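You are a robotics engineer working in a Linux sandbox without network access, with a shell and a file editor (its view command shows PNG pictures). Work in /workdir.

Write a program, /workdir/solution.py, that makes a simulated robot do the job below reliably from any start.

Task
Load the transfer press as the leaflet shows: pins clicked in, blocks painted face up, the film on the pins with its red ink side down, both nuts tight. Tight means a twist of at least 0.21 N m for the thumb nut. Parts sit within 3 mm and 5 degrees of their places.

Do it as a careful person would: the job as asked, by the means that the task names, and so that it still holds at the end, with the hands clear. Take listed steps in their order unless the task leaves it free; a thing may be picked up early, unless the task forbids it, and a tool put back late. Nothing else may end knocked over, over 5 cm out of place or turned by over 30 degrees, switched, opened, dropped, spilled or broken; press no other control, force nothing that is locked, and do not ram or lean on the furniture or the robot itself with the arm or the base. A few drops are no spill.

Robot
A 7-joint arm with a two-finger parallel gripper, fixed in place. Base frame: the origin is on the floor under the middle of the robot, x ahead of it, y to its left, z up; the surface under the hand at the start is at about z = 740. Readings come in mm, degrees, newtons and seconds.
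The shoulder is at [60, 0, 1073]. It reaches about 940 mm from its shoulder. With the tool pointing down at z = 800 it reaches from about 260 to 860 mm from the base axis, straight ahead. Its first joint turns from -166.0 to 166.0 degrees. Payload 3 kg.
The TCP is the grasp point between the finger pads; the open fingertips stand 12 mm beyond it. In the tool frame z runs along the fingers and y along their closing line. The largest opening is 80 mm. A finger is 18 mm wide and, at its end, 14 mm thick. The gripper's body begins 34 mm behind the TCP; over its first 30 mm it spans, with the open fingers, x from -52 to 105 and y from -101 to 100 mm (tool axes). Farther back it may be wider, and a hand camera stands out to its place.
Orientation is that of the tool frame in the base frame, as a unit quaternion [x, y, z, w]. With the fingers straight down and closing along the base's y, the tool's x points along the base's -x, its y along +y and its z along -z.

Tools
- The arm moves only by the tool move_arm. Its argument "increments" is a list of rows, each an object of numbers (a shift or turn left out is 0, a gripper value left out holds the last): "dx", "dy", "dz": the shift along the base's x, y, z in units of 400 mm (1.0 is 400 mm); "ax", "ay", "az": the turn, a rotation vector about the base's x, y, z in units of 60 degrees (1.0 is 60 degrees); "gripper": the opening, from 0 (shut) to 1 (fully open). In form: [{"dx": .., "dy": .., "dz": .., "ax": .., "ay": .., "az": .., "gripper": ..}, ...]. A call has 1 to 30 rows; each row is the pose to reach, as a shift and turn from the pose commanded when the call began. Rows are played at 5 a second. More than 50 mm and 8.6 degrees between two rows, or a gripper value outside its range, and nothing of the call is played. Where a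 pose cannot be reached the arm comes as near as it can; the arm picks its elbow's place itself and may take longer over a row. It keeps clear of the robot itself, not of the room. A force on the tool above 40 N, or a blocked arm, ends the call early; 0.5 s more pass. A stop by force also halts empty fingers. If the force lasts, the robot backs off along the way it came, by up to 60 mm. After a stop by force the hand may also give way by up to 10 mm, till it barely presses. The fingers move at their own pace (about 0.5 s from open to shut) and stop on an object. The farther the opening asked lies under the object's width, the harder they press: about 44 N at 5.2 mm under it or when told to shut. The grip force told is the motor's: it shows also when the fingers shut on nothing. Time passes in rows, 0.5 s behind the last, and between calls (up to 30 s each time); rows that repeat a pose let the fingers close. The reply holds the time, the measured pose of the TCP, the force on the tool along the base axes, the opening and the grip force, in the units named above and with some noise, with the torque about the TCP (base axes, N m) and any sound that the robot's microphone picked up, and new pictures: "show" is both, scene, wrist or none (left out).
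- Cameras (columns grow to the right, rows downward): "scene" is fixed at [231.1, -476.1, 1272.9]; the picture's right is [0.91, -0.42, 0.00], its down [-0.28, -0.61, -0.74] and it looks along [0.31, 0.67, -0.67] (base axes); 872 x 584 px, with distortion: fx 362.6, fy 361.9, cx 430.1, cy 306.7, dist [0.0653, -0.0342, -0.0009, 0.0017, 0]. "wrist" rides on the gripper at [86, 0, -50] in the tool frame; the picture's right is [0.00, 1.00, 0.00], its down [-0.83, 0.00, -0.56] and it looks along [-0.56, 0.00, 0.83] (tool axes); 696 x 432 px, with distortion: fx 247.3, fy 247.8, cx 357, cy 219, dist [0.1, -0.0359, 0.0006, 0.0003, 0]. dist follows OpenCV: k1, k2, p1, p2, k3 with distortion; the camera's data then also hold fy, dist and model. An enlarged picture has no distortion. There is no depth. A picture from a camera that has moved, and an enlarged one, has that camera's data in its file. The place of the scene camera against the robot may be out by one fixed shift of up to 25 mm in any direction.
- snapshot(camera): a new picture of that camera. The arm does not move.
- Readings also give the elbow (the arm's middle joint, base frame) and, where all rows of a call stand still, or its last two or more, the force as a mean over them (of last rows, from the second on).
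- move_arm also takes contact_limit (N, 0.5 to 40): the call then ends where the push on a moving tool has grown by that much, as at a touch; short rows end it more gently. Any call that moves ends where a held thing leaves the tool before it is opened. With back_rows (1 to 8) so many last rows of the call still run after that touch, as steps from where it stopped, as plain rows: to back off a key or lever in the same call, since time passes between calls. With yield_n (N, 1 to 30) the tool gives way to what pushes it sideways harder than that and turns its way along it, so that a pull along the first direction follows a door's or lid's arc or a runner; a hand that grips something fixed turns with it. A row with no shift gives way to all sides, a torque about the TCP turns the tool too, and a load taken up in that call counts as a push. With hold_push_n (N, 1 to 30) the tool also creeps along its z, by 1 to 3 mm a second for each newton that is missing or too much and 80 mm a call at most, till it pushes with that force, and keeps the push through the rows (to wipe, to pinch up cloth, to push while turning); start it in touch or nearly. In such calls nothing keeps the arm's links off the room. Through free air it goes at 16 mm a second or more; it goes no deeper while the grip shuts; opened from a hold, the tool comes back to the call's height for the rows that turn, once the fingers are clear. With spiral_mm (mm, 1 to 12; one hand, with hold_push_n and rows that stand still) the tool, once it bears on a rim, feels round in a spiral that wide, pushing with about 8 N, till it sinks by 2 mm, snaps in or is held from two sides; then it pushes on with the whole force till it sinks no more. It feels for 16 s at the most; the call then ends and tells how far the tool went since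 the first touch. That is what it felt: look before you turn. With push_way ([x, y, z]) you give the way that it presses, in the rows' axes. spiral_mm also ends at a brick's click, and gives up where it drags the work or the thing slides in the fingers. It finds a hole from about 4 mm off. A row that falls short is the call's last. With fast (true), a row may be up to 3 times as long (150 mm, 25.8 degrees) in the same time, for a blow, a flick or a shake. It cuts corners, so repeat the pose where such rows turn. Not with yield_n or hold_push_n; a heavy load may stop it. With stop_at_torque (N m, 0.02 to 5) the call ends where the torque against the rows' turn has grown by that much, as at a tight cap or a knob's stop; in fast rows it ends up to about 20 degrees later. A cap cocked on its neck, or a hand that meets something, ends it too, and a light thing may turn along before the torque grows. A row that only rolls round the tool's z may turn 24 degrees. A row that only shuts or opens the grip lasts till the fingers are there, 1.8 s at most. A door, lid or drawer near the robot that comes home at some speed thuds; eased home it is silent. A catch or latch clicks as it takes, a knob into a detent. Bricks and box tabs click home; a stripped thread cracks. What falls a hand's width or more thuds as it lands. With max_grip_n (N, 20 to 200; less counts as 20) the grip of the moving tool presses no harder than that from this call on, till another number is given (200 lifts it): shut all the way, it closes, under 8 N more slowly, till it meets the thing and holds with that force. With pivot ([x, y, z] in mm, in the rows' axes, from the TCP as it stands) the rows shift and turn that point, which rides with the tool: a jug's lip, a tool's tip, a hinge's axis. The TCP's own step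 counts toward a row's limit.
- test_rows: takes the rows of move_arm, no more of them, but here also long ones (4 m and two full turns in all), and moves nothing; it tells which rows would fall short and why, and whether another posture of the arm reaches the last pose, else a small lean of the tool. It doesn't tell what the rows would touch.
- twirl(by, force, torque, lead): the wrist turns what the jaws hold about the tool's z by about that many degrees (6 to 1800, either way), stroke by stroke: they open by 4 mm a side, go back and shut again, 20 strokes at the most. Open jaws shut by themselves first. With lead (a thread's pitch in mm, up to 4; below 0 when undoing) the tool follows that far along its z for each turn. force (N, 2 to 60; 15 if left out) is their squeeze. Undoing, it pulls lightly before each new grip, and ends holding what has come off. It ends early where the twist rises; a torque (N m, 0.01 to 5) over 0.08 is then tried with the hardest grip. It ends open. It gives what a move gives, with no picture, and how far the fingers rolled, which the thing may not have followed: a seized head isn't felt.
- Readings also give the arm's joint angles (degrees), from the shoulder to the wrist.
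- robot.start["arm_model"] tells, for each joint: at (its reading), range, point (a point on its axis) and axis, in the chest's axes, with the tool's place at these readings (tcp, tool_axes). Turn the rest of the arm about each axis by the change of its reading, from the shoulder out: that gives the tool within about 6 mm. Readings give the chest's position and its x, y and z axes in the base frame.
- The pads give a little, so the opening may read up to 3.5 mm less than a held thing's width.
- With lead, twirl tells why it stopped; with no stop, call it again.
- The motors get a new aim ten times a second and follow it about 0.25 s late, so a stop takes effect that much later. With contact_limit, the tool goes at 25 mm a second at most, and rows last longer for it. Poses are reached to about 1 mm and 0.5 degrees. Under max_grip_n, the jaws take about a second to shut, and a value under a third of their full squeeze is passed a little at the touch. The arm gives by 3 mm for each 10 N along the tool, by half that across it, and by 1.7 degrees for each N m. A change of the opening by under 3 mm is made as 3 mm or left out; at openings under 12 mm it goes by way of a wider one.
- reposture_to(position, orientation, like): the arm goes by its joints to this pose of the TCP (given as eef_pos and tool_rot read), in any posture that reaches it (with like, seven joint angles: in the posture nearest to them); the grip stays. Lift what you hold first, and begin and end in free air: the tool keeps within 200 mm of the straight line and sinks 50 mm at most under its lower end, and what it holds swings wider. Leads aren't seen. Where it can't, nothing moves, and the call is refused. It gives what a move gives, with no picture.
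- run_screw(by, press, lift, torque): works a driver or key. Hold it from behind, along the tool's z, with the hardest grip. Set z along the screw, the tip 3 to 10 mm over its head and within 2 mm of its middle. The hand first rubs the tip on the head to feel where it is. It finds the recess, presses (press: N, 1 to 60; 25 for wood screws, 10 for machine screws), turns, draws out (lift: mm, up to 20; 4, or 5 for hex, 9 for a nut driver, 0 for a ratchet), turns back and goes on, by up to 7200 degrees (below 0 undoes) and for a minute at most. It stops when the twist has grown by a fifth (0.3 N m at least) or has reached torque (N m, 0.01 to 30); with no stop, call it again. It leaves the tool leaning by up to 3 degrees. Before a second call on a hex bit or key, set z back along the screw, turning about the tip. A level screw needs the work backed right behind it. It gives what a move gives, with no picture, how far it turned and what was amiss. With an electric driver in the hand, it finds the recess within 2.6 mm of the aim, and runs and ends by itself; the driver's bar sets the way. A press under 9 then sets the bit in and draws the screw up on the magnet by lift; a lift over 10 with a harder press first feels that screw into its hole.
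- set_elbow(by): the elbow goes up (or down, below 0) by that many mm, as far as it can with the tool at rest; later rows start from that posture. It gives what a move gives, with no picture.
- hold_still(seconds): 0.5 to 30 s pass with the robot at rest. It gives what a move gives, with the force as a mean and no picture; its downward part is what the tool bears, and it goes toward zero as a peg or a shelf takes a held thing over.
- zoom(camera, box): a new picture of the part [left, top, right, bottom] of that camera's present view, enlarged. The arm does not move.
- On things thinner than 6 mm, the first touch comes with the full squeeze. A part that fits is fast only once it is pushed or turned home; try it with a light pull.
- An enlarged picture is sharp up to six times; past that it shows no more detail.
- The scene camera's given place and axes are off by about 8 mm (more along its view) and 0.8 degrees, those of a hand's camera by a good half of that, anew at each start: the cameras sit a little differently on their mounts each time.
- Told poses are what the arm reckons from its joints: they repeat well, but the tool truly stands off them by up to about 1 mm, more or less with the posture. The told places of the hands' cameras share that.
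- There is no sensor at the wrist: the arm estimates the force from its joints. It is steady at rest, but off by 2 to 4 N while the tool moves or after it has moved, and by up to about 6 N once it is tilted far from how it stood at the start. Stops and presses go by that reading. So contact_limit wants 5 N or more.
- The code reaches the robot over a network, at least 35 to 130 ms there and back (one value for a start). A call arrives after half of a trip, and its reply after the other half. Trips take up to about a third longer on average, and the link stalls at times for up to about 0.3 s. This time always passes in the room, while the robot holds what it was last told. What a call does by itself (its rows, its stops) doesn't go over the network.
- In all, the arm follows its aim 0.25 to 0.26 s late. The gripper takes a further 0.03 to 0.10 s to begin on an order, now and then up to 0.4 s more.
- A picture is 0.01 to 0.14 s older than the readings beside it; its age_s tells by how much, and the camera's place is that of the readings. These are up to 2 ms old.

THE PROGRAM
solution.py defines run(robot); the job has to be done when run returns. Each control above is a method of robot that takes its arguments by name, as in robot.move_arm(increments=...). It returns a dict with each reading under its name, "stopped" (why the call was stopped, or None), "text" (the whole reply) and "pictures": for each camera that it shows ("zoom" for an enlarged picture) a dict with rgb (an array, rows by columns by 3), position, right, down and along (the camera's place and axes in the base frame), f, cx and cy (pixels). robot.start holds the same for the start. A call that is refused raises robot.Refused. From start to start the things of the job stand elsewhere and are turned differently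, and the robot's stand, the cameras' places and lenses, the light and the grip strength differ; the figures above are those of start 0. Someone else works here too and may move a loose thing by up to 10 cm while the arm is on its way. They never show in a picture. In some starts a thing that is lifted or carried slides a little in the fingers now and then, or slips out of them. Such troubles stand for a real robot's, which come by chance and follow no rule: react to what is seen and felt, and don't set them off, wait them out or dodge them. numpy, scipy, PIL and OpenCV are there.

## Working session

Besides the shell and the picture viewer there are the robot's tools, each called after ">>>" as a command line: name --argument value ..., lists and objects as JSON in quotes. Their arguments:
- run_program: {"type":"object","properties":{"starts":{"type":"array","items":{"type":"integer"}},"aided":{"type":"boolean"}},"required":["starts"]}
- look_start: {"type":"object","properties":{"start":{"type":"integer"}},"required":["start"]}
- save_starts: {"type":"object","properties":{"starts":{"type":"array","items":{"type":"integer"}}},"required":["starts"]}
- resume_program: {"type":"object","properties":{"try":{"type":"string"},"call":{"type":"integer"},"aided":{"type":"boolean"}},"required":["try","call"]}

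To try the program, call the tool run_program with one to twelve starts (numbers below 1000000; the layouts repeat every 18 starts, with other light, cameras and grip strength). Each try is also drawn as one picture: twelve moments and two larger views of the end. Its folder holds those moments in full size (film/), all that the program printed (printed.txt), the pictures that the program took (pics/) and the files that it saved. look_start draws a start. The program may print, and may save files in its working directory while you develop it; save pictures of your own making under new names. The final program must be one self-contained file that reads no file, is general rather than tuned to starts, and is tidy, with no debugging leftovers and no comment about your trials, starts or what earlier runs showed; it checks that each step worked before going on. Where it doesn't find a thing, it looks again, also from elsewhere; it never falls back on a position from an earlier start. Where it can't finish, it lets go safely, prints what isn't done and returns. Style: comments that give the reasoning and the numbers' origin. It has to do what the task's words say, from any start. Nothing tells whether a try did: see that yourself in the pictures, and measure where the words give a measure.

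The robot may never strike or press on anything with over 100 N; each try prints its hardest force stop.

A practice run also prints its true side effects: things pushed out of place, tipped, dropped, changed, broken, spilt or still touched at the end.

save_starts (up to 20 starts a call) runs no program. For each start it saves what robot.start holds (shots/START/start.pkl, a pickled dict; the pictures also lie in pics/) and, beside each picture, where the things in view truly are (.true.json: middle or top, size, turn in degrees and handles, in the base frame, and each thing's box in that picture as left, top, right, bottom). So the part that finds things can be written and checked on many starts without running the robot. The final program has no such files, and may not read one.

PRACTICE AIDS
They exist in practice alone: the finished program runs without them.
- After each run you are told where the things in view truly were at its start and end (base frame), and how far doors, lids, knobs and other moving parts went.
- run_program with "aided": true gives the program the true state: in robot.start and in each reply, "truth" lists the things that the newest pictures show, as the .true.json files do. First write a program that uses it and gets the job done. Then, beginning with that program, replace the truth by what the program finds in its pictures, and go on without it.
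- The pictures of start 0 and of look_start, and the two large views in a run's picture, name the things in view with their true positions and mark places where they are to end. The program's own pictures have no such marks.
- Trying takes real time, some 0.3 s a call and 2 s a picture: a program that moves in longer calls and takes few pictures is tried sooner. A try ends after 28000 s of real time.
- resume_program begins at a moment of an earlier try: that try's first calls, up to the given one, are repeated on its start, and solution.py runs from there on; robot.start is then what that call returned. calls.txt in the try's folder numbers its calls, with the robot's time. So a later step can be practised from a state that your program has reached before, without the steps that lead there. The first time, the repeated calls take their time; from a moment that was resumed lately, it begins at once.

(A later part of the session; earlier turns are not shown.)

```bash
cd /workdir; cat src/50_bench.py src/55_parts.py src/60_cell.py src/70_grips.py
```

```text
# ---------------------------------------------------------------------------------------------
# Finding the press, which gives the frame for everything else.
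# ---------------------------------------------------------------------------------------------

def patch(at, x, y=None, z=0.0):
    """Points round the rim of a rectangle +-x, +-y in the frame `at`."""
    y = x if y is None else y
    return apply(at, [(i * x, j * y, z) for i in (-1, 0, 1) for j in (-1, 0, 1)])


def blobs(mask, least):
    """The middles (column, row) of a mask's patches of at least so many pixels, largest first."""
    _, _, stats, middles = cv2.connectedComponentsWithStats(mask.astype(np.uint8))
    order = 1 + np.argsort(-stats[1:, cv2.CC_STAT_AREA])
    return [middles[i] for i in order if stats[i, cv2.CC_STAT_AREA] >= least]


def spot_press(view):
    """The press's rough pose from one wide picture, with its support; the best green patch wins."""
    frame, mm = shift(400, 0, BENCH_Z + BED), 4
    image, valid = view.plan(frame, (700, 1000), mm)
    red, green, blue = np.moveaxis(image + 8, 2, 0)
    # The press is the only green thing on the bench, but the leaflet has pictures of it.
    share = cv2.blur((valid & (green > 1.02 * red) & (green > 1.02 * blue)).astype(np.float32), (25, 25))
    best = (np.eye(4), 0.0)
    for _ in range(6):
        _, most, _, (u, v) = cv2.minMaxLoc(share)
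        if most < 0.3:
            break
        cv2.circle(share, (u, v), 22, 0, -1)
        place = frame @ shift(u * mm - 700, v * mm - 1000, -BED)
        # Its front faces the robot, give or take a quarter turn.
        facing = heading(place[:3, 3]) - 90
        guesses = [place @ turn(Z, facing + a) for a in range(-90, 90, 3)]
        for guess in search(view, PRESS, guesses, 100, 2.0, keep=2):
            best = max(best, fit([view], PRESS, guess, (5, 5, 5, 0, 0, 2), 3), key=lambda f: f[1])
    return best


def calibrate(views, press, correction):
    """Fit the press's pose and the camera's seat on the hand to several pictures at once."""
    def model(x):
        return press @ twist(x[:6]), [view.told @ correction @ twist(x[6:]) for view in views]

    # The camera's told place is off by some 5 mm and 0.5 degrees.
    x, _ = adjust(views, PRESS, model, (5, 5, 0.1, 0.03, 0.03, 1, 5, 5, 5, 0.5, 0.5, 0.5), 1.0)
    return press @ twist(x[:6]), correction @ twist(x[6:])


def sight_press(view, press, reach):
    """The press's pose as this one picture has it, with its support."""
    guesses = search(view, PRESS, [press @ turn(Z, a) @ shift(z=z) for a in (-1, -0.5, 0, 0.5, 1)
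                                   for z in range(-16, 17, 4)], reach, 0.7)
    return max((fit([view], PRESS, g, (5, 5, 5, 0.5, 0.5, 1), 1.5) for g in guesses), key=lambda f: f[1])


def seat_from_sightings(views, sightings, press):
    """A first seat of the camera: the one that brings the single sightings together."""
    corners = patch(np.eye(4), 100, 40, BED)

    def misses(x):
        return np.concatenate([(apply(view.told @ twist(x[6:]) @ inv(view.camera) @ seen, corners)
                                - apply(press @ twist(x[:6]), corners)).ravel() for view, seen in zip(views, sightings)]
                              + [x / (10, 10, 0.03, 0.03, 0.03, 5, 5, 5, 5, 0.5, 0.5, 0.5)])

    x = least_squares(misses, np.zeros(12), loss="soft_l1").x
    return press @ twist(x[:6]), twist(x[6:])


# ---------------------------------------------------------------------------------------------
# Finding the loose parts.
# ---------------------------------------------------------------------------------------------

def lowest(solids):
    return (solids.poses[:, 2, 3] - solids.extent(np.tile(Z, (len(solids.round), 1, 1)))[:, 0]).min()


def lay(shape, at, floor):
    """The pose raised or lowered until the thing just touches the height `floor`."""
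    return shift(z=floor - lowest(shape.solids.moved(at))) @ at


def tilt(at):
    return angle_between(at[:3, 2], Z)


def rests(shape, *ways):
    """Poses of a thing on a floor at z = 0; each way is a tilt and the headings to try."""
    return [lay(shape, turn(Z, yaw) @ turn(Y, tip), 0) for tip, yaws in ways for yaw in yaws]


# Discs lie flat, stand on their rim, or lean on a neighbour.
RESTS = {PIN: rests(PIN, (90, range(0, 360, 10))),
         COLLAR: rests(COLLAR, (0, [0]), (90, range(0, 180, 12)), (35, range(0, 360, 24))),
         NUT: rests(NUT, (0, [0]), (180, [0]), (90, range(0, 360, 12)), (35, range(0, 360, 20))),
         BLOCK: rests(BLOCK, (0, range(0, 180, 4))),
         PLATEN: rests(PLATEN, (0, range(0, 180, 2))),
         BOARD: rests(BOARD, (0, range(0, 180, 2))),
         HOLDER: rests(HOLDER, (0, range(0, 180, 2)))}


def lumps(view, at, half, radii, blockers):
    """Places in a patch that have an edge on all sides at a distance within `radii`, best first."""
    image, valid = view.plan(at, np.add(half, radii[1]), 1.0)
    level = cv2.GaussianBlur(image.mean(2), (0, 0), 2) + 25
    dx, dy = (cv2.Sobel(image, cv2.CV_32F, *order, scale=1 / 8) for order in ((1, 0), (0, 1)))
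    valid = cv2.erode(valid.astype(np.uint8), np.ones((3, 3), np.uint8))
    rays = []
    for a in np.arange(16) * np.pi / 8:
        way = np.array([np.cos(a), np.sin(a)])
        step = np.sqrt(((way[0] * dx + way[1] * dy) ** 2).mean(2)) / level * valid
        ray = np.zeros((2 * radii[1] + 1,) * 2, np.uint8)
        cv2.line(ray, *(np.round(radii[1] + r * way).astype(int).tolist() for r in radii), 1)
        rays.append(cv2.dilate((step / (step + HALF_EDGE)).astype(np.float32), ray, borderValue=0))
    score = cv2.blur(np.sort(rays, axis=0)[:8].mean(0), (5, 5))[radii[1]:-radii[1], radii[1]:-radii[1]]
    found = []
    while score.max() > 0.3 and len(found) < 14:
        _, best, _, (u, v) = cv2.minMaxLoc(score)
        cv2.circle(score, (u, v), radii[1], 0, -1)
        place = apply(at, (u - half[0], v - half[1], 0))
        if not blockers.hide(place[None], view.eye)[0]:
            found.append(place)
    return found


def come_to_rest(views, shape, at, floor, blockers, reach=1.5):
    """Fit a thing that touches a floor. Within 12 degrees of lying square, it does lie square."""
    square = 90 * round(tilt(at) / 90)
    if abs(tilt(at) - square) > 12:
        at, _ = fit(views, shape, lay(shape, at, floor), (3, 3, 0.5, 10, 10, 10), reach, blockers)
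        square = 90 * round(tilt(at) / 90)
    if abs(tilt(at) - square) > 12:
        return fit(views, shape, lay(shape, at, floor), (3, 3, 0.7, 5, 5, 5), reach / 2, blockers)
    axis = (turn(Z, heading(at[:3, 2])) @ turn(Y, square))[:3, 2]
    at = lay(shape, pose((swing(at[:3, 2], axis) @ at)[:3, :3], at[:3, 3]), floor)
    return fit(views, shape, at, (3, 3, 0.3, 0, 0, 5), reach, blockers)


def find_resting(view, shape, point, floors, reach, blockers=Solids()):
    """The best pose, with its support, of a thing that the view shows within `reach` of a point."""
    size = np.ptp(shape.edges[:, :2])
    found = [(None, 0.0)]
    for floor in floors:
        # On a higher floor the thing stands nearer to the eye along the same line of sight.
        under = point + (view.eye - point) * (floor + RESTS[shape][0][2, 3] - point[2]) / (view.eye[2] - point[2])
        guesses = [shift(*under[:2], floor) @ rest for rest in RESTS[shape]]
        mm = np.clip(size / 70, 0.5, 2)
        for guess in search(view, shape, guesses, reach, mm, 3, blockers):
            found.append(come_to_rest([view], shape, guess, floor, blockers, 2.5 * mm))
    return max(found, key=lambda f: f[1])


def floors_along(eye, point, solids):
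    """The heights that a small thing seen in this direction may lie on: the first met, and the bench."""
    steps = point - 8 * Z + np.linspace(0.4, -0.05, 200)[:, None] * (eye - point)
    first = steps[np.argmax(solids.hide(steps, eye - 8 * Z))]
    tops = solids.poses[:, 2, 3] + solids.halves[:, 2]
    met = Solids([rod(1, (first[2] - 1, first[2] + 1), *first[:2])])
    return {round(top, 1) for top, solid in zip(tops, solids)
            if top < BENCH_Z + 85 and (top < BENCH_Z + 2 or Solids([solid]).gaps(met)[0] < 3)}


# ---------------------------------------------------------------------------------------------
# The robot at the bench: what stands where, and getting about without touching it.
# ---------------------------------------------------------------------------------------------

def hand_down(yaw, lean=0.0, roll=0.0):
    """A tool pose whose camera looks along `yaw`. Leaning raises the camera's side."""
    return turn(Z, yaw) @ turn(Y, lean) @ turn(X, roll) @ DOWN


# The arm lags and cuts corners by some mm at speed, so it crosses the bench with this much room.
ROOMY = 14


class Cell:
    def __init__(self, robot):
        self.robot, self.arm = robot, Arm(robot)
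        self.press = None
        self.things = {}                     # name: (shape, pose)
        self.held = None                     # (shape, pose in the tool frame)

    def obstacles(self, without=()):
        solids = (PRESS.solids + ROOM).moved(self.press)
        for name, (shape, at) in self.things.items():
            if name not in without:
                solids += shape.solids.moved(at)
        return solids

    def posture(self, tool, obstacles, joints=None):
        """Joints for a tool pose at which wrist and forearm touch nothing; or None."""
        kinematics = self.arm.kinematics
        joints = kinematics.natural(tool) if joints is None else kinematics.solve(tool, joints)
        if joints is None or (kinematics.links(joints).gaps(obstacles + kinematics.BODY).min() < 5
                              or PALM.moved(tool).gaps(kinematics.BODY).min() < 20):
            return None
        return joints

    def travel(self, target, opening=None):
        """Go to a pose over the lowest way that is clear, so that nothing has far to fall."""
        arm, obstacles = self.arm, self.obstacles()
        body = PALM + fingers(arm.width) + fingers(arm.width if opening is None else opening)
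        if self.held:
            body += self.held[0].solids.moved(self.held[1])
        goal = self.posture(target, obstacles)
        if goal is None:
            raise Trouble("a pose is out of reach")
        # The hand turns as it would if all joints ran evenly, which is the way that they allow.
        count = max(steps_between(arm.tool, target, 30, 7), int(np.abs(goal - arm.joints).max() / 8))
        parts = np.arange(1, count + 1) / count
        turns = [arm.kinematics.forward(arm.joints + p * (goal - arm.joints))[0] for p in parts[:-1]] + [target]
        start, end = arm.tool[:3, 3], target[:3, 3]
        for height in [None, *np.arange(max(start[2], end[2]), 1200, 15)]:
            a, b = (start, end) if height is None else (np.r_[start[:2], height], np.r_[end[:2], height])
            across = [pose(t[:3, :3], a + p * (b - a)) for t, p in zip([arm.tool] + turns, np.r_[0, parts])]
            if self.clearance(across, body, obstacles) < ROOMY:
                continue
            # Near both ends the hand may be as close to things as it is there, but no closer.
            if all(self.clearance(leg, body, obstacles) > min(3, self.clearance(leg[:1], body, obstacles) - 0.5)
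                   for leg in ([arm.tool, across[0]], [target, across[-1]])) and self.reaches(across + [target], obstacles):
                if distance(arm.tool, across[0]) > 1:
                    arm.go(across[:1], mm=20)
                arm.go(across[1:], opening=opening)
                return arm.go([target], mm=20) if distance(target, across[-1]) > 1 else None
        # No straight way: rise, and let the joints find one.
        height = max(start[2], end[2], 1100)
        arm.go([pose(arm.tool[:3, :3], np.r_[start[:2], height])], opening=opening)
        self.reposture(pose(target[:3, :3], np.r_[end[:2], height]), goal)
        return arm.go([target, target])

    @staticmethod
    def clearance(way, body, obstacles):
        return min(body.moved(t).gaps(obstacles).min() for t in way[:1] + cut(way, 12, 6))

    def reaches(self, way, obstacles):
        joints = self.arm.joints
        for t in cut([self.arm.tool] + way, 40, 15):
            joints = self.posture(t, obstacles, joints)
            if joints is None:
                return False
        return True

    def reposture(self, target, like):
        try:
            self.arm.note(self.robot.reposture_to(
                position=target[:3, 3].tolist(), like=like.tolist(),
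                orientation=Rotation.from_matrix(target[:3, :3]).as_quat().tolist()))
        except self.robot.Refused as refusal:
            raise Trouble(f"the arm cannot change its posture ({refusal})")

    def lookout(self, point, away, yaw, slant=0.0):
        """A reachable pose whose camera is `away` from a point and sees it `slant` off plumb.

        The camera looks along `yaw` if it can, else as near to that as it can."""
        obstacles = self.obstacles()
        hand = PALM + fingers(80)
        choices = itertools.product((0, 40, 80, 140), range(-180, 180, 20), (0, 15, 30, 45))
        for back, off, more in sorted(choices, key=lambda c: c[0] + abs(c[1]) / 2 + 3 * c[2]):
            # At a lean of 34 degrees the camera looks straight down; less spares the reach.
            tool = hand_down(yaw + off, 20 - slant - more)
            eye = point + (away + back) * (turn(Z, yaw + off) @ turn(Y, -slant - more))[:3, 2]
            tool[:3, 3] = eye - tool[:3, :3] @ MOUNT[:3, 3]
            if (slant + more <= 50 and self.arm.kinematics.may_reach(tool)
                    and hand.moved(tool).gaps(obstacles).min() > 20 and self.posture(tool, obstacles) is not None):
                return tool
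        raise Trouble("there is no place to look from")

    def look(self, at, half, away, yaw, slant=0.0):
        """An enlarged picture of the patch +-half round the pose `at`."""
        self.travel(self.lookout(at[:3, 3], away, yaw, slant))
        return self.arm.zoom(patch(at, *half))

    @property
    def facing(self):
        return heading(self.press[:3, 1])

    def find_press(self):
        arm, start = self.arm, self.robot.start["pictures"]
        self.press, score = spot_press(arm.view(start["wrist"]))
        if score < 0.7:
            self.press, score = max((self.press, score), spot_press(View(start["scene"])), key=lambda f: f[1])
        # Failing that, look round from high above everything.
        for yaw in (45, 0, 90, -45, -90):
            if score > 0.6:
                break
            arm.go([shift(z=1150 - arm.tool[2, 3]) @ arm.tool])
            above = turn(Z, yaw) @ shift(480, 0, 1150) @ DOWN
            self.reposture(above, arm.kinematics.natural(above))
            self.press, score = spot_press(arm.snapshot())
        if score <= 0.6:
            raise Trouble("the press is nowhere in sight")
        self.press[2, 3] = BENCH_Z
        # Until the bench has been looked over, all beside the press counts as tall as the film.
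        self.things["unseen"] = (Shape([box((-420, -130), (-220, 200), (0, 160))]), self.press)
        views, sightings = [], []
        # Views from several sides tell the camera's seat from the press's place; those from over
        # its two ends tell its heading from a roll of the camera.
        for x, yaw, slant in ((0, 0, 0), (70, 70, 20), (70, 0, 35), (-70, 0, 0), (-70, -70, 20), (0, -140, 0)):
            self.travel(self.lookout(apply(self.press, (x, 0, BED + 15)), 270, self.facing + yaw, slant))
            view = arm.zoom(patch(self.press, 150, 75, BED + 15))
            seen, score = sight_press(view, self.press, 15 if views else 60)
            if score > 0.6:
                if not views:
                    self.press = pose(turn(Z, heading(seen[:3, 0]))[:3, :3], (*seen[:2, 3], BENCH_Z))
                views.append(view)
                sightings.append(seen)
        if len(views) < 3:
            raise Trouble("the press could not be made out from close by")
        self.press, arm.correction = calibrate(views, *seat_from_sightings(views, sightings, self.press))
        dbg("calibrated", untwist(self.press), untwist(arm.correction), [support([v], PRESS, self.press) for v in views])
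        dbg("  per view", np.array([untwist(inv(self.press @ shift(z=BED)) @ fit([v], PRESS, self.press, (1, 1, 1, .1, .1, .1), .5)[0] @ shift(z=BED))[:3] for v in views]).ravel())


# ---------------------------------------------------------------------------------------------
# Ways to take hold of each part. Each has a cost, which says how far it is from the plain way.
# ---------------------------------------------------------------------------------------------

# `hold` is the part's pose in the tool frame once the fingers have shut on its `width`.
Grip = collections.namedtuple("Grip", "cost tool hold opening width")

# A pin has to turn by 90 degrees. Taken at these leans it goes in at -20 to -28, where the palm
# clears the studs; for that the pin has to lie on something, or the palm meets the bench.
PIN_LEANS = (70, 66, 62)


def level_grips(at, point, width, yaws, leans, slides, tips):
    """Grips at a point with the closing line level and the fingertips no lower than `tips`.

    `yaws` holds a cost, the hand's heading, and the part's pose after the fingers have aligned it."""
    for (cost, yaw, aligned), lean, slide in itertools.product(yaws, leans, slides):
        tool = pose(hand_down(yaw, lean)[:3, :3], point + slide * turn(Z, yaw)[:3, 0])
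        drop = TIP * np.cos(np.radians(lean)) + 9 * abs(np.sin(np.radians(lean)))
        tool[2, 3] = max(tool[2, 3], tips + drop)
        for price, spare in ((0, 11), (4, 6.5)):
            yield Grip(cost + abs(lean) / 3 + abs(slide - slides[0]) + price, tool, inv(tool) @ aligned,
                       min(80, width + spare), width)


def round_grips(shape, at):
    """Grips across a pin or a disc."""
    centre, width = at[:3, 3], 2 * shape.solids.halves[0, 0]
    tips = lowest(shape.solids.moved(at)) + 1.5
    if shape is not PIN and not 10 < tilt(at) < 170:
        yaws = [(0, yaw, shift(*centre) @ turn(Z, yaw) @ turn(Y, 180 * round(tilt(at) / 180))) for yaw in range(0, 360, 10)]
        yield from level_grips(at, centre, width, yaws, (0, 15, -15, 30), (0, 4, -4), tips)
        return
    # Fingers that come askew turn a light, round part into line as they shut.
    along = heading(at[:3, 2])
    yaws = [(abs(skew) / 2, along + skew + flip, shift(*centre) @ turn(Z, along + skew) @ turn(Y, tilt(at)))
            for skew in (0, 12, -12, 25, -25) for flip in (0, 180)]
    for grip in level_grips(at, centre, width, yaws, (0, 12, -12, 24, -24, 36, 48), (0, 4, -4), tips):
        yield grip
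    if shape is PIN:
        # Held towards its thin end, so that the fingertips stay above the press as it goes in.
        yield from level_grips(at, centre, width, yaws[:1], PIN_LEANS, (11,), tips)
        ends = [(25, along + side, yaws[0][2]) for side in (90, -90)]
        yield from level_grips(at, centre - 0.5 * at[:3, 2], 39, ends, (0, 15, -15, 30), (0, 4, -4), tips)


def film_grips(at):
    """Grips on the faces of the film's red tab, coming in askew: the wrist cannot bend far
    enough to offer it to the press from straight ahead."""
    for side, slant in itertools.product((1, -1), range(-75, 76, 15)):
        hand = shift(80 * np.sin(np.radians(slant)), -63) @ turn(Z, slant) @ pose(np.c_[side * X, -side * Z, Y])
        yield Grip(abs(abs(slant) - 30) / 5, at @ hand, inv(hand), 22, 2)


def grips_for(shape, at):
    along = heading(at[:3, 0])
    if shape is FILM:
        grips = film_grips(at)
    elif shape is PLATEN:
        grips = level_grips(at, apply(at, (0, 0, 11)), 20, [(0, along, at), (0, along + 180, at)],
                            (0, 12, -12, 24, -24, 36, 45), (0,), at[2, 3])
    elif shape is BLOCK:
        # The fingertips stay 8 mm up its side, to end above the pocket's rim.
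        grips = (grip for width, offset in ((69.8, 0), (44.8, 90)) for grip in level_grips(
            at, at[:3, 3], width, [(0, along + offset + flip, at) for flip in (0, 180)],
            (0, 12, -12, 24), (0, 5, -5, 10, -10), at[2, 3] - 1))
    else:
        grips = round_grips(shape, at)
    return sorted(grips, key=lambda grip: grip.cost)
```

```bash
cd /workdir; cat src/80_handling.py src/90_job.py; for f in dev/exp.py dev/aided.py dev/main_exp.py dev/main_r.py dev/dbg.py dev/data.py dev/load.py dev/log.sh; do echo "#### $f"; cat $f; done
```

```text
# ---------------------------------------------------------------------------------------------
# Picking up and putting down.
# ---------------------------------------------------------------------------------------------

Plan = collections.namedtuple("Plan", "cost grip goal")
RELEASE = 6.5                                # the fingers open by this much to let a part go


class Lost(Trouble):
    """A part is not where it was seen, or no longer in the hand."""


def near(solids, point, reach):
    gaps = solids.gaps(Solids([rod(1, (point[2] - 1, point[2] + 1), *point[:2])]))
    return Solids(itertools.compress(solids, gaps < reach))


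def kind_of(grip):
    return (np.round(grip.hold, 2) + 0).tobytes()


class Handler(Cell):
    def strain(self, tool, opening, obstacles):
        """The cost of a hand pose: tight gaps, joints near their limits; infinite if impossible."""
        kinematics = self.arm.kinematics
        if tool[2, 2] > -0.1 or not kinematics.may_reach(tool):
            return np.inf
        hand = fingers(opening) + PALM
        # The floor under the fingertips is known well, so their margin is judged 3 mm higher up.
        wanted = np.r_[[1, 1, 2] * 2, [4] * len(PALM.round)]
        spare = np.inf
        for rise in (0, 3, 15, 30):
            gaps = hand.moved(shift(z=rise) @ tool).gaps(obstacles) - wanted
            if gaps.min() < 0:
                return np.inf
            if rise == 3:
                spare = min(gaps[:6].min(), gaps[6:].min() / 2)
        joints = self.posture(tool, obstacles)
        if joints is None or self.posture(shift(z=45) @ tool, obstacles, joints) is None:
            return np.inf
        return 5 * max(0, 3 - spare) + max(0, 25 - kinematics.ease(joints)) / 2 + abs(joints[6] + 45) / 60

    def plan(self, name, at, goals):
        """The cheapest grip on a part at pose `at` that serves one of the (cost, pose) goals."""
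        shape = self.things[name][0]
        others = self.obstacles(without=[name])
        here = near(others, at[:3, 3], 450) + shape.solids.moved(at)
        served, best = {}, Plan(np.inf, None, None)
        for grip in grips_for(shape, at):
            if grip.cost + served.get(kind_of(grip), (0,))[0] >= best.cost:
                continue
            cost = grip.cost + self.strain(grip.tool, grip.opening, here)
            if cost < best.cost:
                if kind_of(grip) not in served:
                    served[kind_of(grip)] = self.serve(grip, goals, others)
                price, goal = served[kind_of(grip)]
                if cost + price < best.cost:
                    best = Plan(cost + price, grip, goal)
        return best if best.grip else None

    def serve(self, grip, goals, obstacles):
        """The cheapest goal for a part in this grip, with its cost."""
        best = (np.inf, None)
        for cost, goal in sorted(goals, key=lambda g: g[0]):
            if cost < best[0]:
                cost += self.strain(goal @ inv(grip.hold), grip.width + RELEASE, obstacles)
                best = min(best, (cost, goal), key=lambda g: g[0])
        return best

    def rests_for(self, name, goals):
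        """Places to put a part down from where it can be taken as the goals need it."""
        shape = self.things[name][0]
        others = self.obstacles(without=[name])
        if shape is PIN:
            # The press's front corners are high enough, and far from the bench's edge.
            spots = [self.press @ shift(side * x, y, BED) for side in (1, -1) for x, y in ((119, -43), (123, -47))]
            lying, yaws = lay(PIN, turn(Y, 90), 0), range(0, 360, 10)
        else:
            spots, lying, yaws = self.free_spots(name), lay(shape, np.eye(4), 0), range(0, 360, 30)
        useful = {}
        for grip in grips_for(shape, lying):
            if kind_of(grip) not in useful and (shape is PIN or grip.cost < 6):
                useful[kind_of(grip)] = (grip.cost + self.serve(grip, goals, others)[0], grip)
        rests = []
        for spot, yaw in itertools.product(spots, yaws):
            rest = spot @ turn(Z, yaw) @ lying
            if shape.solids.moved(shift(z=3) @ rest).gaps(others).min() > 2.9:
                rests.append((min(cost + self.strain(rest @ inv(grip.hold), grip.opening, others) if cost < np.inf else cost
                                  for cost, grip in useful.values()), rest))
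        if shape in (COLLAR, NUT):
            # A disc let go within 35 degrees of flat falls flat.
            rests += [(cost + abs(tip) / 2, lay(shape, rest @ turn(Y, tip), BENCH_Z))
                      for cost, rest in rests for tip in (12, -12, 24, -24, 35, -35)]
        return [rest for rest in rests if rest[0] < np.inf]

    def free_spots(self, name):
        """The two places on the bench's front strip that have most room, and are near the part."""
        at = self.things[name][1]
        others = self.obstacles(without=[name])
        spots = [self.press @ shift(x, y) for x in range(-340, 300, 20) for y in (-150, -135, -120)]
        room = Solids((spot @ shift(z=60), (1, 1, 1), True) for spot in spots)
        room.poses[:, 2, 3], room.halves[:, 2] = BENCH_Z + 110, 109
        gaps = room.gaps(Solids(s for s in others if s[0][2, 3] > BENCH_Z))
        merit = np.minimum(gaps, 75) - [distance(spot, at) / 20 for spot in spots]
        return [spots[i] for i in np.argsort(-merit)[:2]]

    def fetch(self, name, goals):
        """Get a part into the hand for one of the goals, by way of a rest if need be."""
        for _ in range(5):
            shape, at = self.things[name][0], self.examine(name)
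            plan = self.plan(name, at, goals)
            if plan:
                self.pick(name, plan.grip)
                return plan
            plan = self.plan(name, at, self.rests_for(name, goals))
            if not plan and shape is PIN:
                plan = self.plan(name, at, [(0, lay(PIN, spot @ turn(Z, yaw) @ turn(Y, 90), BENCH_Z))
                                            for spot in self.free_spots(name) for yaw in range(0, 360, 30)])
            if not plan:
                raise Trouble(f"there is no way to take hold of the {name}")
            self.pick(name, plan.grip)
            self.put_down(name, plan)
        raise Trouble(f"the {name} will not lie as it is needed")

    def pick(self, name, grip):
        arm, (shape, at) = self.arm, self.things[name]
        dbg("pick", name, rel(self, at), "tool", rel(self, grip.tool), "cost", grip.cost, "open", grip.opening)
        self.travel(shift(z=30) @ grip.tool, grip.opening)
        seen = self.confirm(name)
        tool = seen @ inv(at) @ grip.tool
        arm.go([shift(z=20) @ tool], mm=10)
        arm.settle(shift(z=20) @ tool)
        if self.lower(tool, 0, 8) > 1.5:
            arm.follow([shift(z=30) @ arm.tool], mm=10)
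            raise Lost(f"the fingers met something on the way to the {name}")
        hold = inv(arm.tool) @ tool @ grip.hold
        hold[1, 3] = grip.hold[1, 3]
        show(self, "grip", arm.grip(0))
        # The pads give by up to 3.5 mm.
        if not max(0.3, grip.width - 4) < arm.width < grip.width + 2:
            arm.grip(grip.opening)
            arm.follow([shift(z=30) @ arm.tool], mm=10)
            raise Lost(f"the fingers did not shut on the {name}")
        self.held, self.grip_width = (shape, hold), arm.width
        del self.things[name]
        way = -30 * at[:3, 1] if shape is FILM else 15 * Z
        reply = arm.follow([shift(*way) @ arm.tool], mm=4, contact_limit=15)
        show(self, "lift", reply)
        self.feel(name)

    def feel(self, name):
        if self.arm.width < max(0.2, self.grip_width - 3):
            self.held = None
            raise Lost(f"the {name} slipped out of the fingers")

    def lower(self, target, beyond, limit=6, mm=2):
        """Down to a pose and `beyond`, till something is touched. Returns the height left over."""
        reply = self.arm.follow([shift(z=-beyond) @ target], mm=mm, contact_limit=limit)
        show(self, "lower", reply)
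        return self.arm.tool[2, 3] - target[2, 3]

    def see_held(self, name, also=()):
        """Measure how the part sits in the fingers now. Returns the picture, which shows `also` too."""
        arm, (shape, hold) = self.arm, self.held
        corners = np.vstack([apply(arm.tool @ hold, shape.edges[:, :3]), *also])
        view = arm.zoom(np.vstack([corners + 6 * d for d in (X, -X, Y, -Y, Z, -Z)]))
        self.feel(name)
        # Between flat pads a part can only slide and turn in their plane.
        found = []
        for slide in [(0, 0, 0), *itertools.product((-5, 0, 5), (-5, 0, 5), (-10, 0, 10))]:
            guess = view.tool @ twist((slide[0], 0, slide[1], 0, slide[2], 0)) @ hold
            found.append(fit([view], shape, guess, (2, 0.4, 2, 0.7, 4, 0.7), 2.0, self.obstacles(), view.tool))
            if found[0][1] > 0.7:
                break
        at, score = max(found, key=lambda f: f[1])
        dbg("held", name, score, len(found), untwist(inv(view.tool) @ at @ inv(hold))[3:], (inv(view.tool) @ at - hold)[:3, 3])
        keep(view, [(shape, at), (PRESS, self.press, (0, 255, 0), self.obstacles() + shape.solids.moved(at))])
        if score > 0.4:
            self.held = (shape, inv(view.tool) @ at)
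        return view

    def bring_over(self, name, plan, height, marks=()):
        """Hold the part `height` above its goal, true to the press as seen beside it. Returns the tool's goal."""
        arm, goal = self.arm, plan.goal
        self.travel(shift(z=height) @ goal @ inv(self.held[1]))
        view = self.see_held(name, marks)
        shape, hold = self.held
        if len(marks):
            loose = Solids(s for shape, at in self.things.values() for s in shape.solids.moved(at))
            seen, score = fit([view], PRESS, self.press, (0.7, 0.7, 0.3, 0, 0, 0), 1.5, loose + shape.solids.moved(view.tool @ hold))
            dbg("press seen", score, untwist(inv(self.press) @ seen)[:3])
            if score > 0.5 and distance(seen, self.press) < 2.5:
                goal = seen @ inv(self.press) @ goal
        tool = goal @ inv(hold)
        arm.settle(shift(z=height) @ tool)
        self.feel(name)
        return tool

    def let_go(self, name, plan):
        arm, (shape, hold) = self.arm, self.held
        arm.relieve()
        self.things[name], self.held = (shape, plan.goal), None
        arm.grip(min(80, plan.grip.width + RELEASE))
        arm.go([shift(z=30) @ arm.tool], mm=8)

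    def put_down(self, name, plan):
        dbg("put down", name, rel(self, plan.goal), "tool", rel(self, plan.goal @ inv(plan.grip.hold)), plan.cost)
        tool = self.bring_over(name, plan, 12)
        self.lower(tool, 2, 5, 1)
        self.let_go(name, plan)


# ---------------------------------------------------------------------------------------------
# The steps of the leaflet.
# ---------------------------------------------------------------------------------------------

BLOCK_TOP = BED + 18                         # the pins' shoulders end at the same height
FILM_TOP = BLOCK_TOP + 2
PLATEN_TOP = FILM_TOP + 17.5
COLLAR_TOP = PLATEN_TOP + 10


class Loader(Handler):
    def round_goals(self, x, y, z):
        return [(0, self.press @ shift(x, y, z) @ turn(Z, yaw)) for yaw in range(0, 360, 6)]

    def load_pin(self, name, hole):
        arm = self.arm
        plan = self.fetch(name, self.round_goals(*hole, BED + 9))
        tool = self.bring_over(name, plan, 16, [patch(self.press @ shift(*hole, BED), 20)])
        dbg("left", self.lower(tool, 2, 6, 1))
        for force in (16, 22, 30):
            reply = arm.push(force)
            show(self, "push", reply)
            dbg("left", arm.tool[2, 3] - tool[2, 3])
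            if "snap" in reply["text"]:
                break
        self.let_go(name, plan)

    def load_block(self, name):
        seat = self.press @ shift(POCKET_X[name], POCKET_Y, BED + 9)
        plan = self.fetch(name, [(0, seat), (0, seat @ turn(Z, 180))])
        tool = self.bring_over(name, plan, 20, [patch(seat, 30, 42, -4)])
        dbg("left", self.lower(tool, 2, 6, 1.5))
        self.let_go(name, plan)

    def load_film(self, name):
        arm = self.arm
        hinge = self.press @ shift(0, PIN_HOLES[0][1], BLOCK_TOP + 8)
        plan = self.fetch(name, [(angle, hinge @ turn(X, -angle) @ shift(y=-FILM_HOLE_Y)) for angle in (18, 24, 30, 36)])
        dbg("film plan", rel(self, plan.goal), rel(self, plan.goal @ inv(plan.grip.hold)))
        tool = plan.goal @ inv(self.held[1])
        self.travel(shift(z=20) @ tool)
        arm.settle(shift(z=8) @ tool)
        self.lower(tool, 0, 6, 1)
        arm.snapshot()
        self.held = None
        for opening in (14, 24, 36, 48, 60, 70, 80):
            show(self, "open", arm.grip(opening))
        arm.snapshot()
        arm.go([arm.tool @ shift(z=-40)], mm=5)
        self.things[name] = (FILM, self.press @ shift(0, -15, FILM_TOP - 1))

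    def load_platen(self, name):
        seat = self.press @ shift(0, POCKET_Y, FILM_TOP + 21)
        plan = self.fetch(name, [(0, seat), (0, seat @ turn(Z, 180))])
        tool = self.bring_over(name, plan, STUD_TOP - FILM_TOP + 8, [patch(seat, 125, 10, 10)])
        dbg("left", self.lower(tool, 3, 7, 2))
        self.let_go(name, plan)

    def load_collar(self, name, stud):
        plan = self.fetch(name, self.round_goals(*stud, PLATEN_TOP + 5))
        tool = self.bring_over(name, plan, STUD_TOP - PLATEN_TOP + 8, [patch(self.press @ shift(*stud, STUD_TOP - 8), 20)])
        dbg("left", self.lower(tool, 3, 6, 1.5))
        self.let_go(name, plan)

    def load_nut(self, name, stud):
        arm = self.arm
        plan = self.fetch(name, self.round_goals(*stud, STUD_TOP + 8))
        tool = self.bring_over(name, plan, 8, [patch(self.press @ shift(*stud, STUD_TOP - 8), 20)])
        dbg("left", self.lower(tool, 12, 5, 1))
        for _ in range(4):
            reply = arm.note(self.robot.twirl(by=1500, force=20, torque=0.3, lead=1.25))
            show(self, "twirl", reply)
            if reply["stopped"]:
                break
        self.let_go(name, plan)
#### dev/exp.py
def show(c,tag,r):
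    dbg(' ',tag,'t%.0f'%r['clock'],'tcp',apply(inv(c.press),c.arm.tool[:3,3]),'F',r['force'],'w',r['width'],'g',r['grasp_force'],'stop',(r['stopped'] or '')[:60],'|',[l for l in r['text'].split('\n') if l.split(':')[0] not in STD and l!=r['stopped']])
STD=['clock', 'eef_pos', 'tool_rot', 'force', 'mean force', 'ft_torque', 'width', 'grasp_force', 'joint angles', 'elbow', "joints allow a turn about the tool's z of", 'chest position', 'chest axes','truth']
def rel(c,at): 
    r=inv(c.press)@at; return np.r_[r[:3,3],heading(r[:3,0]),r[:3,2]]
IMS=[]
def keep(view,items):
    cv2.imwrite('h%02d.jpg'%len(IMS),draw(view,items)[...,::-1]); dbg('   pic',len(IMS)); IMS.append(1)
def draw(view,items,up=1,gamma=.7):
    im=(255*(np.clip(view.image,0,255)/255)**gamma).astype('u1'); im=cv2.resize(im,None,fx=up,fy=up,interpolation=cv2.INTER_CUBIC)
    for it in items:
        shape,at=it[:2]; col=it[2] if len(it)>2 else (255,0,255)
        rows=visible_edges(view,shape,at,it[3] if len(it)>3 else Solids())
        for u,v in view.project(apply(at,rows[:,:3])):
            cv2.circle(im,(int(((u+.5)*up-.5)*16),int(((v+.5)*up-.5)*16)),14,col,-1,cv2.LINE_AA,4)
    return im
SHAPES=dict(PIN=PIN,COLLAR=COLLAR,NUT=NUT,BLOCK=BLOCK,PLATEN=PLATEN,BOARD=BOARD,HOLDER=HOLDER,FILM=FILM)
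def sname(S): return [k for k,v in SHAPES.items() if v is S][0]
class Counted:
    def __init__(s,r): s.r=r; s.n=0; s.start=r.start; s.Refused=r.Refused
    def __getattr__(s,k):
        def f(**a):
            s.n+=1; return getattr(s.r,k)(**a)
        return f
def checkpoint(c,tag):
    _pk.dump(dict(start={k:v for k,v in c.robot.start.items()},press=c.press,corr=c.arm.correction,things={k:(sname(S),at) for k,(S,at) in c.things.items() if k!='unseen'},placed=getattr(c,'placed',None)),open(f'state_{tag}.pkl','wb')); dbg('CHECKPOINT',tag,'call',c.robot.n)
def restore(cls,robot,f):
    d=_pk.load(open(f,'rb')); now=robot.start; robot=Counted(robot); robot.start=d['start']; c=cls(robot); c.press=d['press']; c.arm.correction=d['corr']
    c.things={k:(SHAPES[S],at) for k,(S,at) in d['things'].items()}
    if d['placed'] is not None: c.placed=d['placed']
    c.arm.note(robot.hold_still(seconds=.5)); return c
#### dev/aided.py
class Aided(Loader):
    def setup(c):
        c.find_press(); del c.things['unseen']
        T={}
        for t in c.robot.start['truth']: T.setdefault(t['name'],[]).append(t)
        for n,S in (('fittings board',BOARD),('film holder',HOLDER),('press platen',PLATEN),('white painting block',BLOCK),('yellow painting block',BLOCK),('blue painting block',BLOCK),('thumb nut',NUT),('pressure collar',COLLAR)):
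            for i,t in enumerate(T.get(n,[])): c.things[n.split()[0 if 'block' in n else 1]+(str(i) if S in(NUT,COLLAR) else '')]=(S,shift(*t['centre'])@turn(Z,t['yaw']))
        t=T['mounted film'][0]; c.things['film']=(FILM,shift(*t['centre'])@turn(Z,t['yaw'])@turn(X,-t['tilt']))
        for i,t in enumerate(T['register pin']): c.things[f'pin{i}']=(PIN,shift(*t['centre'])@turn(Z,t['yaw'])@turn(Y,-90))
    def examine(c,name):
        S,at=c.things[name]
        if S is FILM: v=c.look(at@turn(X,90)@shift(z=0),(110,80),260,c.facing,45); v=c.arm.zoom(apply(at,S.edges[:,:3]*1.15)); at,s=fit([v],S,at,(3,3,.5,2,0,2),3,c.obstacles([name]))
        else:
            r=np.ptp(S.edges[:,:3])/2+18; v=c.look(shift(*at[:3,3]),(r,r),110+1.3*r,c.facing)
            old=at; at,s=find_resting(v,S,at[:3,3],[round(lowest(S.solids.moved(at))/2)*2],12,c.obstacles([name]))
            if S is PIN: at,s=fit([v],S,old,(1,1,.3,0,0,2),1)
        dbg('examine',name,s,rel(c,at)); keep(v,[(S,at)]); c.things[name]=(S,at); return at
    def confirm(c,name):
        S,at=c.things[name]; v=c.arm.zoom(np.vstack([apply(at,S.edges[:,:3])+6*d for d in (X,-X,Y,-Y)]))
        at2,s=fit([v],S,at,(1.5,1.5,.3,0,0,2),2,c.obstacles([name])); dbg('confirm',name,s,untwist(at2@inv(at))[5],(at2-at)[:3,3]); keep(v,[(S,at2)])
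        if s<.35: raise Lost('gone')
        return at2
#### dev/main_exp.py
def run(robot):
    c=Aided(Counted(robot)); c.setup()
    for i in (0,1): c.load_pin(f'pin{i}',PIN_HOLES[i])
    checkpoint(c,'pins')
    for n in POCKET_X: c.load_block(n)
    checkpoint(c,'blocks')
    c.load_film('film')
    c.look(c.press@shift(0,-15,60),(115,85),220,c.facing)
    for x in (-50,50): c.arm.zoom(patch(c.press@shift(x,44,60),25))
    checkpoint(c,'film')
#### dev/main_r.py
def run(robot):
    c=restore(Aided,robot,'/workdir/runs/019_start1/state_film.pkl')
    c.load_platen('platen')
    for i in (0,1): c.load_collar(f'collar{i}',STUDS[i])
    checkpoint(c,'collars')
    for i in (0,1): c.load_nut(f'nut{i}',STUDS[i])
#### dev/dbg.py

import pickle as _pk, time as _time
np.set_printoptions(precision=2,suppress=True,linewidth=200)
def dbg(*a):
    with open('dbg.txt','a') as f: print(file=f,*[np.round(x,2) if isinstance(x,(float,np.floating,list)) and not (isinstance(x,list) and x and isinstance(x[0],str)) else x for x in a])
#### dev/data.py
exec(open('/workdir/dev/layouts.py').read())
RUNS={int(d.split('start')[1])%18:d for d in glob.glob('/workdir/runs/012_*')+glob.glob('/workdir/runs/008_*')}
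KINDS={'register pin':'pin','pressure collar':'collar','thumb nut':'nut','press platen':'platen','fittings board':'board','film holder':'holder','mounted film':'film','white painting block':'white','yellow painting block':'yellow','blue painting block':'blue'}
def layout(s):
    d=RUNS[s]; L=pickle.load(open(d+'/log.pkl','rb')); T=truth(s); L['press']=L['press2']; L['corr']=L['corr2']
    for tr in L.get('truths',[]):
        for t in tr:
            M=T.setdefault(t['name'],[])
            if not any(np.allclose(t['centre'],u['centre'],atol=2) for u in M): M.append(t)
    L['T']={KINDS[k]:v for k,v in T.items() if k in KINDS}
    L['files']=sorted(glob.glob(d+'/pics/*zoom.png'))[5:]
    return L
#### dev/load.py
import glob,sys,json,pickle
import numpy as np, cv2
from PIL import Image
np.set_printoptions(precision=2,suppress=True,linewidth=200)
sys.path.insert(0,'/workdir/dev')
from mont import mont
for _f in sorted(glob.glob('/workdir/src/*.py')): exec(compile(open(_f).read(),_f,'exec'))
def loadpic(f):
    d=json.load(open(f[:-4]+'.json')); d['rgb']=np.array(Image.open(f).convert('RGB')); return d
def draw(view,items,up=1,gamma=.7):
    im=(255*(np.clip(view.image,0,255)/255)**gamma).astype('u1'); im=cv2.resize(im,None,fx=up,fy=up,interpolation=cv2.INTER_CUBIC)
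    for it in items:
        shape,at=it[:2]; col=it[2] if len(it)>2 else (255,0,255)
        rows=visible_edges(view,shape,at,it[3] if len(it)>3 else Solids())
        for u,v in view.project(apply(at,rows[:,:3])):
            cv2.circle(im,(int(((u+.5)*up-.5)*16),int(((v+.5)*up-.5)*16)),14,col,-1,cv2.LINE_AA,4)
    return im
#### dev/log.sh
#!/bin/bash
# log.sh run-prefix [from-pattern]
for d in /workdir/runs/$1*; do echo "== $d"; grep -v '^   pic' $d/dbg.txt | sed -n "/${2:-.}/,\$p" | sed 's/stopped in row/row/; s/: the force on the tool changed by as much//; s/ | \[\]//; s/  */ /g' | cut -c1-${3:-220}; done
```

```bash
cd /workdir; ls runs; ls runs/021_start1
```

```text
002_start0
003_start0
004_start0
005_start0
006_start1
006_start14
006_start2
007_start14
008_start12
008_start14
008_start17
008_start2
008_start3
008_start9
009_start0
010_start0
011_start0
012_start18
012_start19
012_start22
012_start23
012_start24
012_start25
012_start26
012_start28
012_start29
012_start31
012_start33
012_start34
013_start1
014_start1
015_start7
016_start1
017_start1
018_start1
019_start1
020_start1
021_start1
calls.txt
dbg.txt
film
film.png
h00.jpg
h01.jpg
h02.jpg
h03.jpg
h04.jpg
h05.jpg
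h06.jpg
h07.jpg
h08.jpg
h09.jpg
h10.jpg
h11.jpg
h12.jpg
h13.jpg
h14.jpg
pics
printed.txt
solution.py
state_collars.pkl
```

View /workdir/runs/021_start1/film.png

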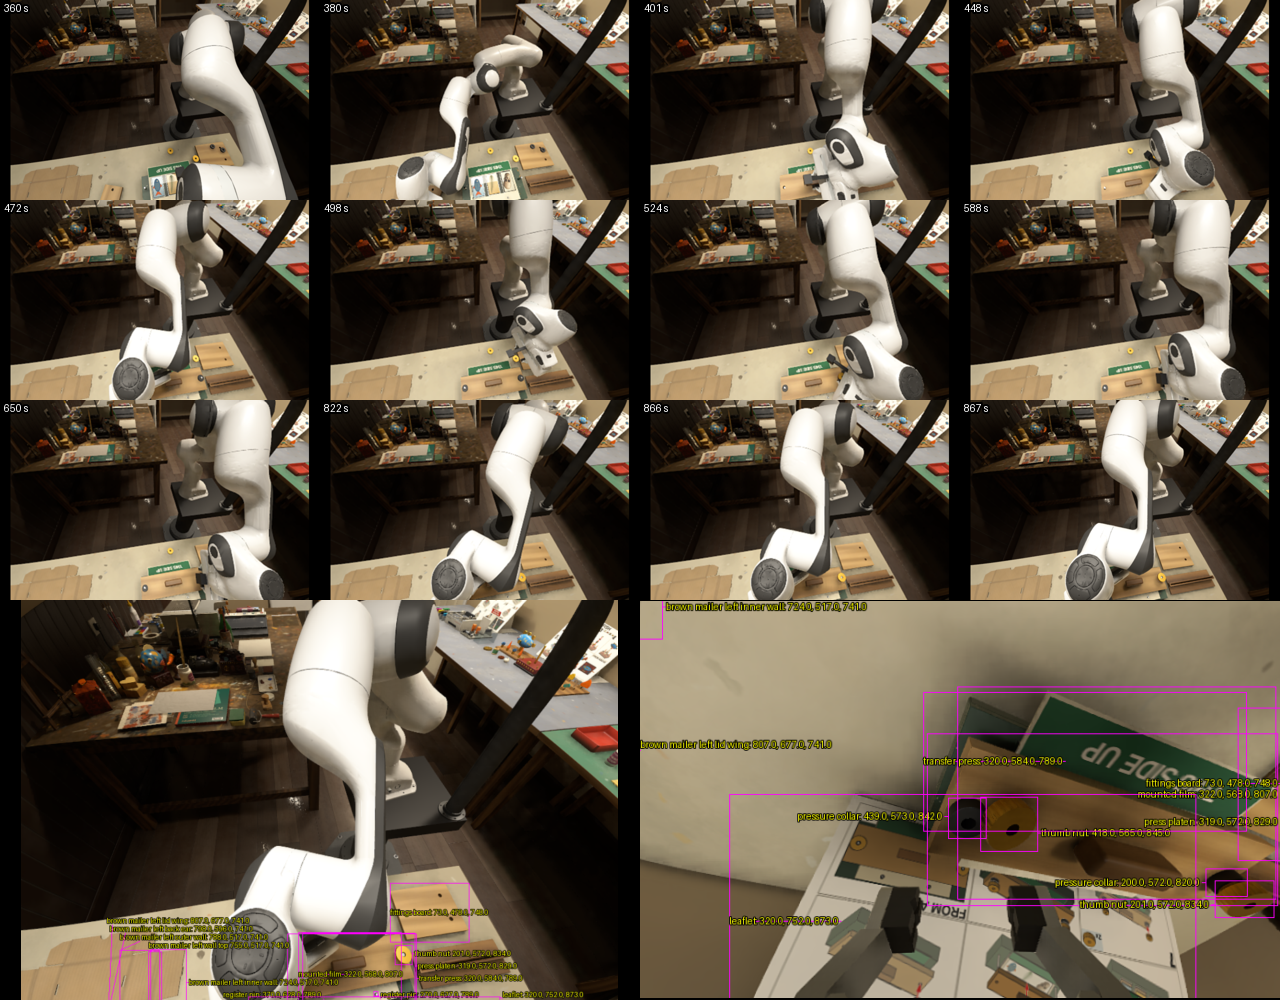

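```bash
cd /workdir; dev/log.sh 021 collars 260; ls runs/021_start1/film runs/021_start1/pics; tail -n 30 runs/021_start1/calls.txt | cut -c1-200
```

```text
== /workdir/runs/021_start1
CHECKPOINT collars call 81
examine nut0 0.86 [-148.83 -101.11 7.93 -0.09 -0. -0. 1. ]
pick nut0 [-148.83 -101.11 7.93 -0.09 -0. -0. 1. ] tool [-148.83 -101.11 16.13 9.91 0.25 0.04 -0.97] cost 5.0 open 42.2
confirm nut0 0.93 0.0 [-0.12 -0.33 -0.08]
 lower t508 tcp [-148.74 -101.51 16.27] F [-1.5 -0.3 0.3] w 42.0 g 0.1 stop 
 grip t509 tcp [-148.74 -101.41 16.27] F [-1.5 -0.5 0.3] w 30.7 g 38.1 stop 
 lift t510 tcp [-148.54 -101.81 30.87] F [-0.2 -0.8 -1.1] w 30.7 g 39.2 stop 
held nut0 0.91 1 [0.12 0.16 0.03] [-0.44 0.08 0.04]
press seen 0.25 [-0.02 -0.02 -0. ]
 lower t524 tcp [-118.7 -11.37 111.68] F [-0.5 -0.1 0.6] w 30.7 g 39.0 stop row 13 
left -3.39
 twirl t588 tcp [-119.59 -10.16 108.08] F [-0.9 -0.7 -1.8] w 47.5 g 0.1 stop | ['fingers rolled: 1040.0', 'strokes: 7']
 twirl t650 tcp [-119.89 -10.36 104.58] F [-0.9 -0.4 0. ] w 48.5 g 0.1 stop | ['fingers rolled: 900.0', 'strokes: 6']
 twirl t724 tcp [-119.99 -10.66 102.08] F [-0.4 -0.4 -0.6] w 49.1 g 0.1 stop the twist at the wrist rose to the torque asked for | ['fingers rolled: 712.0', 'strokes: 7', 'stopped: the twist at the wrist rose to the torque asked for']
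examine nut1 0.82 [ -26.23 -157.98 7.9 -0.08 -0. -0. 1. ]
pick nut1 [ -26.23 -157.98 7.9 -0.08 -0. -0. 1. ] tool [ -26.23 -157.98 14.2 -70.09 0. 0. -1. ] cost 0.0 open 42.2
confirm nut1 0.89 0.0 [-0.37 0.41 -0.04]
 lower t743 tcp [ -25.92 -157.71 13.77] F [-0.1 0.6 -0.1] w 42.0 g 0.0 stop 
 grip t744 tcp [ -25.92 -157.81 13.87] F [-0.2 0.4 0.2] w 30.7 g 38.5 stop 
 lift t746 tcp [ -26.12 -157.91 29.27] F [ 0.2 -0.3 -0.2] w 30.7 g 39.3 stop 
held nut1 0.88 1 [ 0.04 0.11 -0. ] [-0.12 0.01 0.17]
press seen 0.34 [-0.15 -0.01 -0. ]
 lower t758 tcp [119. -11.24 121.28] F [0.5 0.1 1.4] w 30.7 g 38.9 stop row 3 a
left 8.7
 twirl t822 tcp [118.91 -9.44 128.58] F [-0.7 -0.1 0.1] w 47.9 g 0.0 stop | ['fingers rolled: 1070.0', 'strokes: 7']
 twirl t865 tcp [120.11 -8.24 132.88] F [-0.4 0.1 -1. ] w 0.2 g 0.1 stop the grip shut on nothing | ['fingers rolled: 360.0', 'strokes: 3', 'stopped: the grip shut on nothing']
runs/021_start1/film:
00_360s.png
01_380s.png
02_401s.png
03_448s.png
04_472s.png
05_498s.png
06_524s.png
07_588s.png
08_650s.png
09_822s.png
10_866s.png
11_867s.png

runs/021_start1/pics:
276_zoom.json
276_zoom.png
280_zoom.json
280_zoom.png
284_zoom.json
284_zoom.png
298_zoom.json
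298_zoom.png
312_zoom.json
312_zoom.png
315_zoom.json
315_zoom.png
329_zoom.json
329_zoom.png
342_zoom.json
342_zoom.png
345_zoom.json
345_zoom.png
355_zoom.json
355_zoom.png
367_zoom.json
367_zoom.png
373_zoom.json
373_zoom.png
386_zoom.json
386_zoom.png
405_zoom.json
405_zoom.png
408_zoom.json
408_zoom.png
421_zoom.json
421_zoom.png
352 727.5 s move_arm
353 729.1 s move_arm
354 730.1 s move_arm
355 731.3 s hold_still
356 731.4 s zoom
357 734.2 s move_arm
358 735.3 s hold_still
359 735.4 s zoom
360 736.5 s move_arm
361 737.5 s move_arm
362 738.5 s move_arm
363 739.5 s move_arm
364 740.6 s move_arm
365 743.2 s move_arm
366 744.4 s move_arm
367 745.8 s move_arm
368 747.8 s move_arm
369 750.0 s move_arm
370 750.9 s move_arm
371 752.0 s hold_still
372 752.1 s zoom
373 753.6 s move_arm
374 754.6 s move_arm
375 755.6 s move_arm
376 756.6 s move_arm
377 757.8 s move_arm
378 821.7 s twirl
379 864.6 s twirl
380 865.8 s move_arm
381 867.3 s move_arm
```

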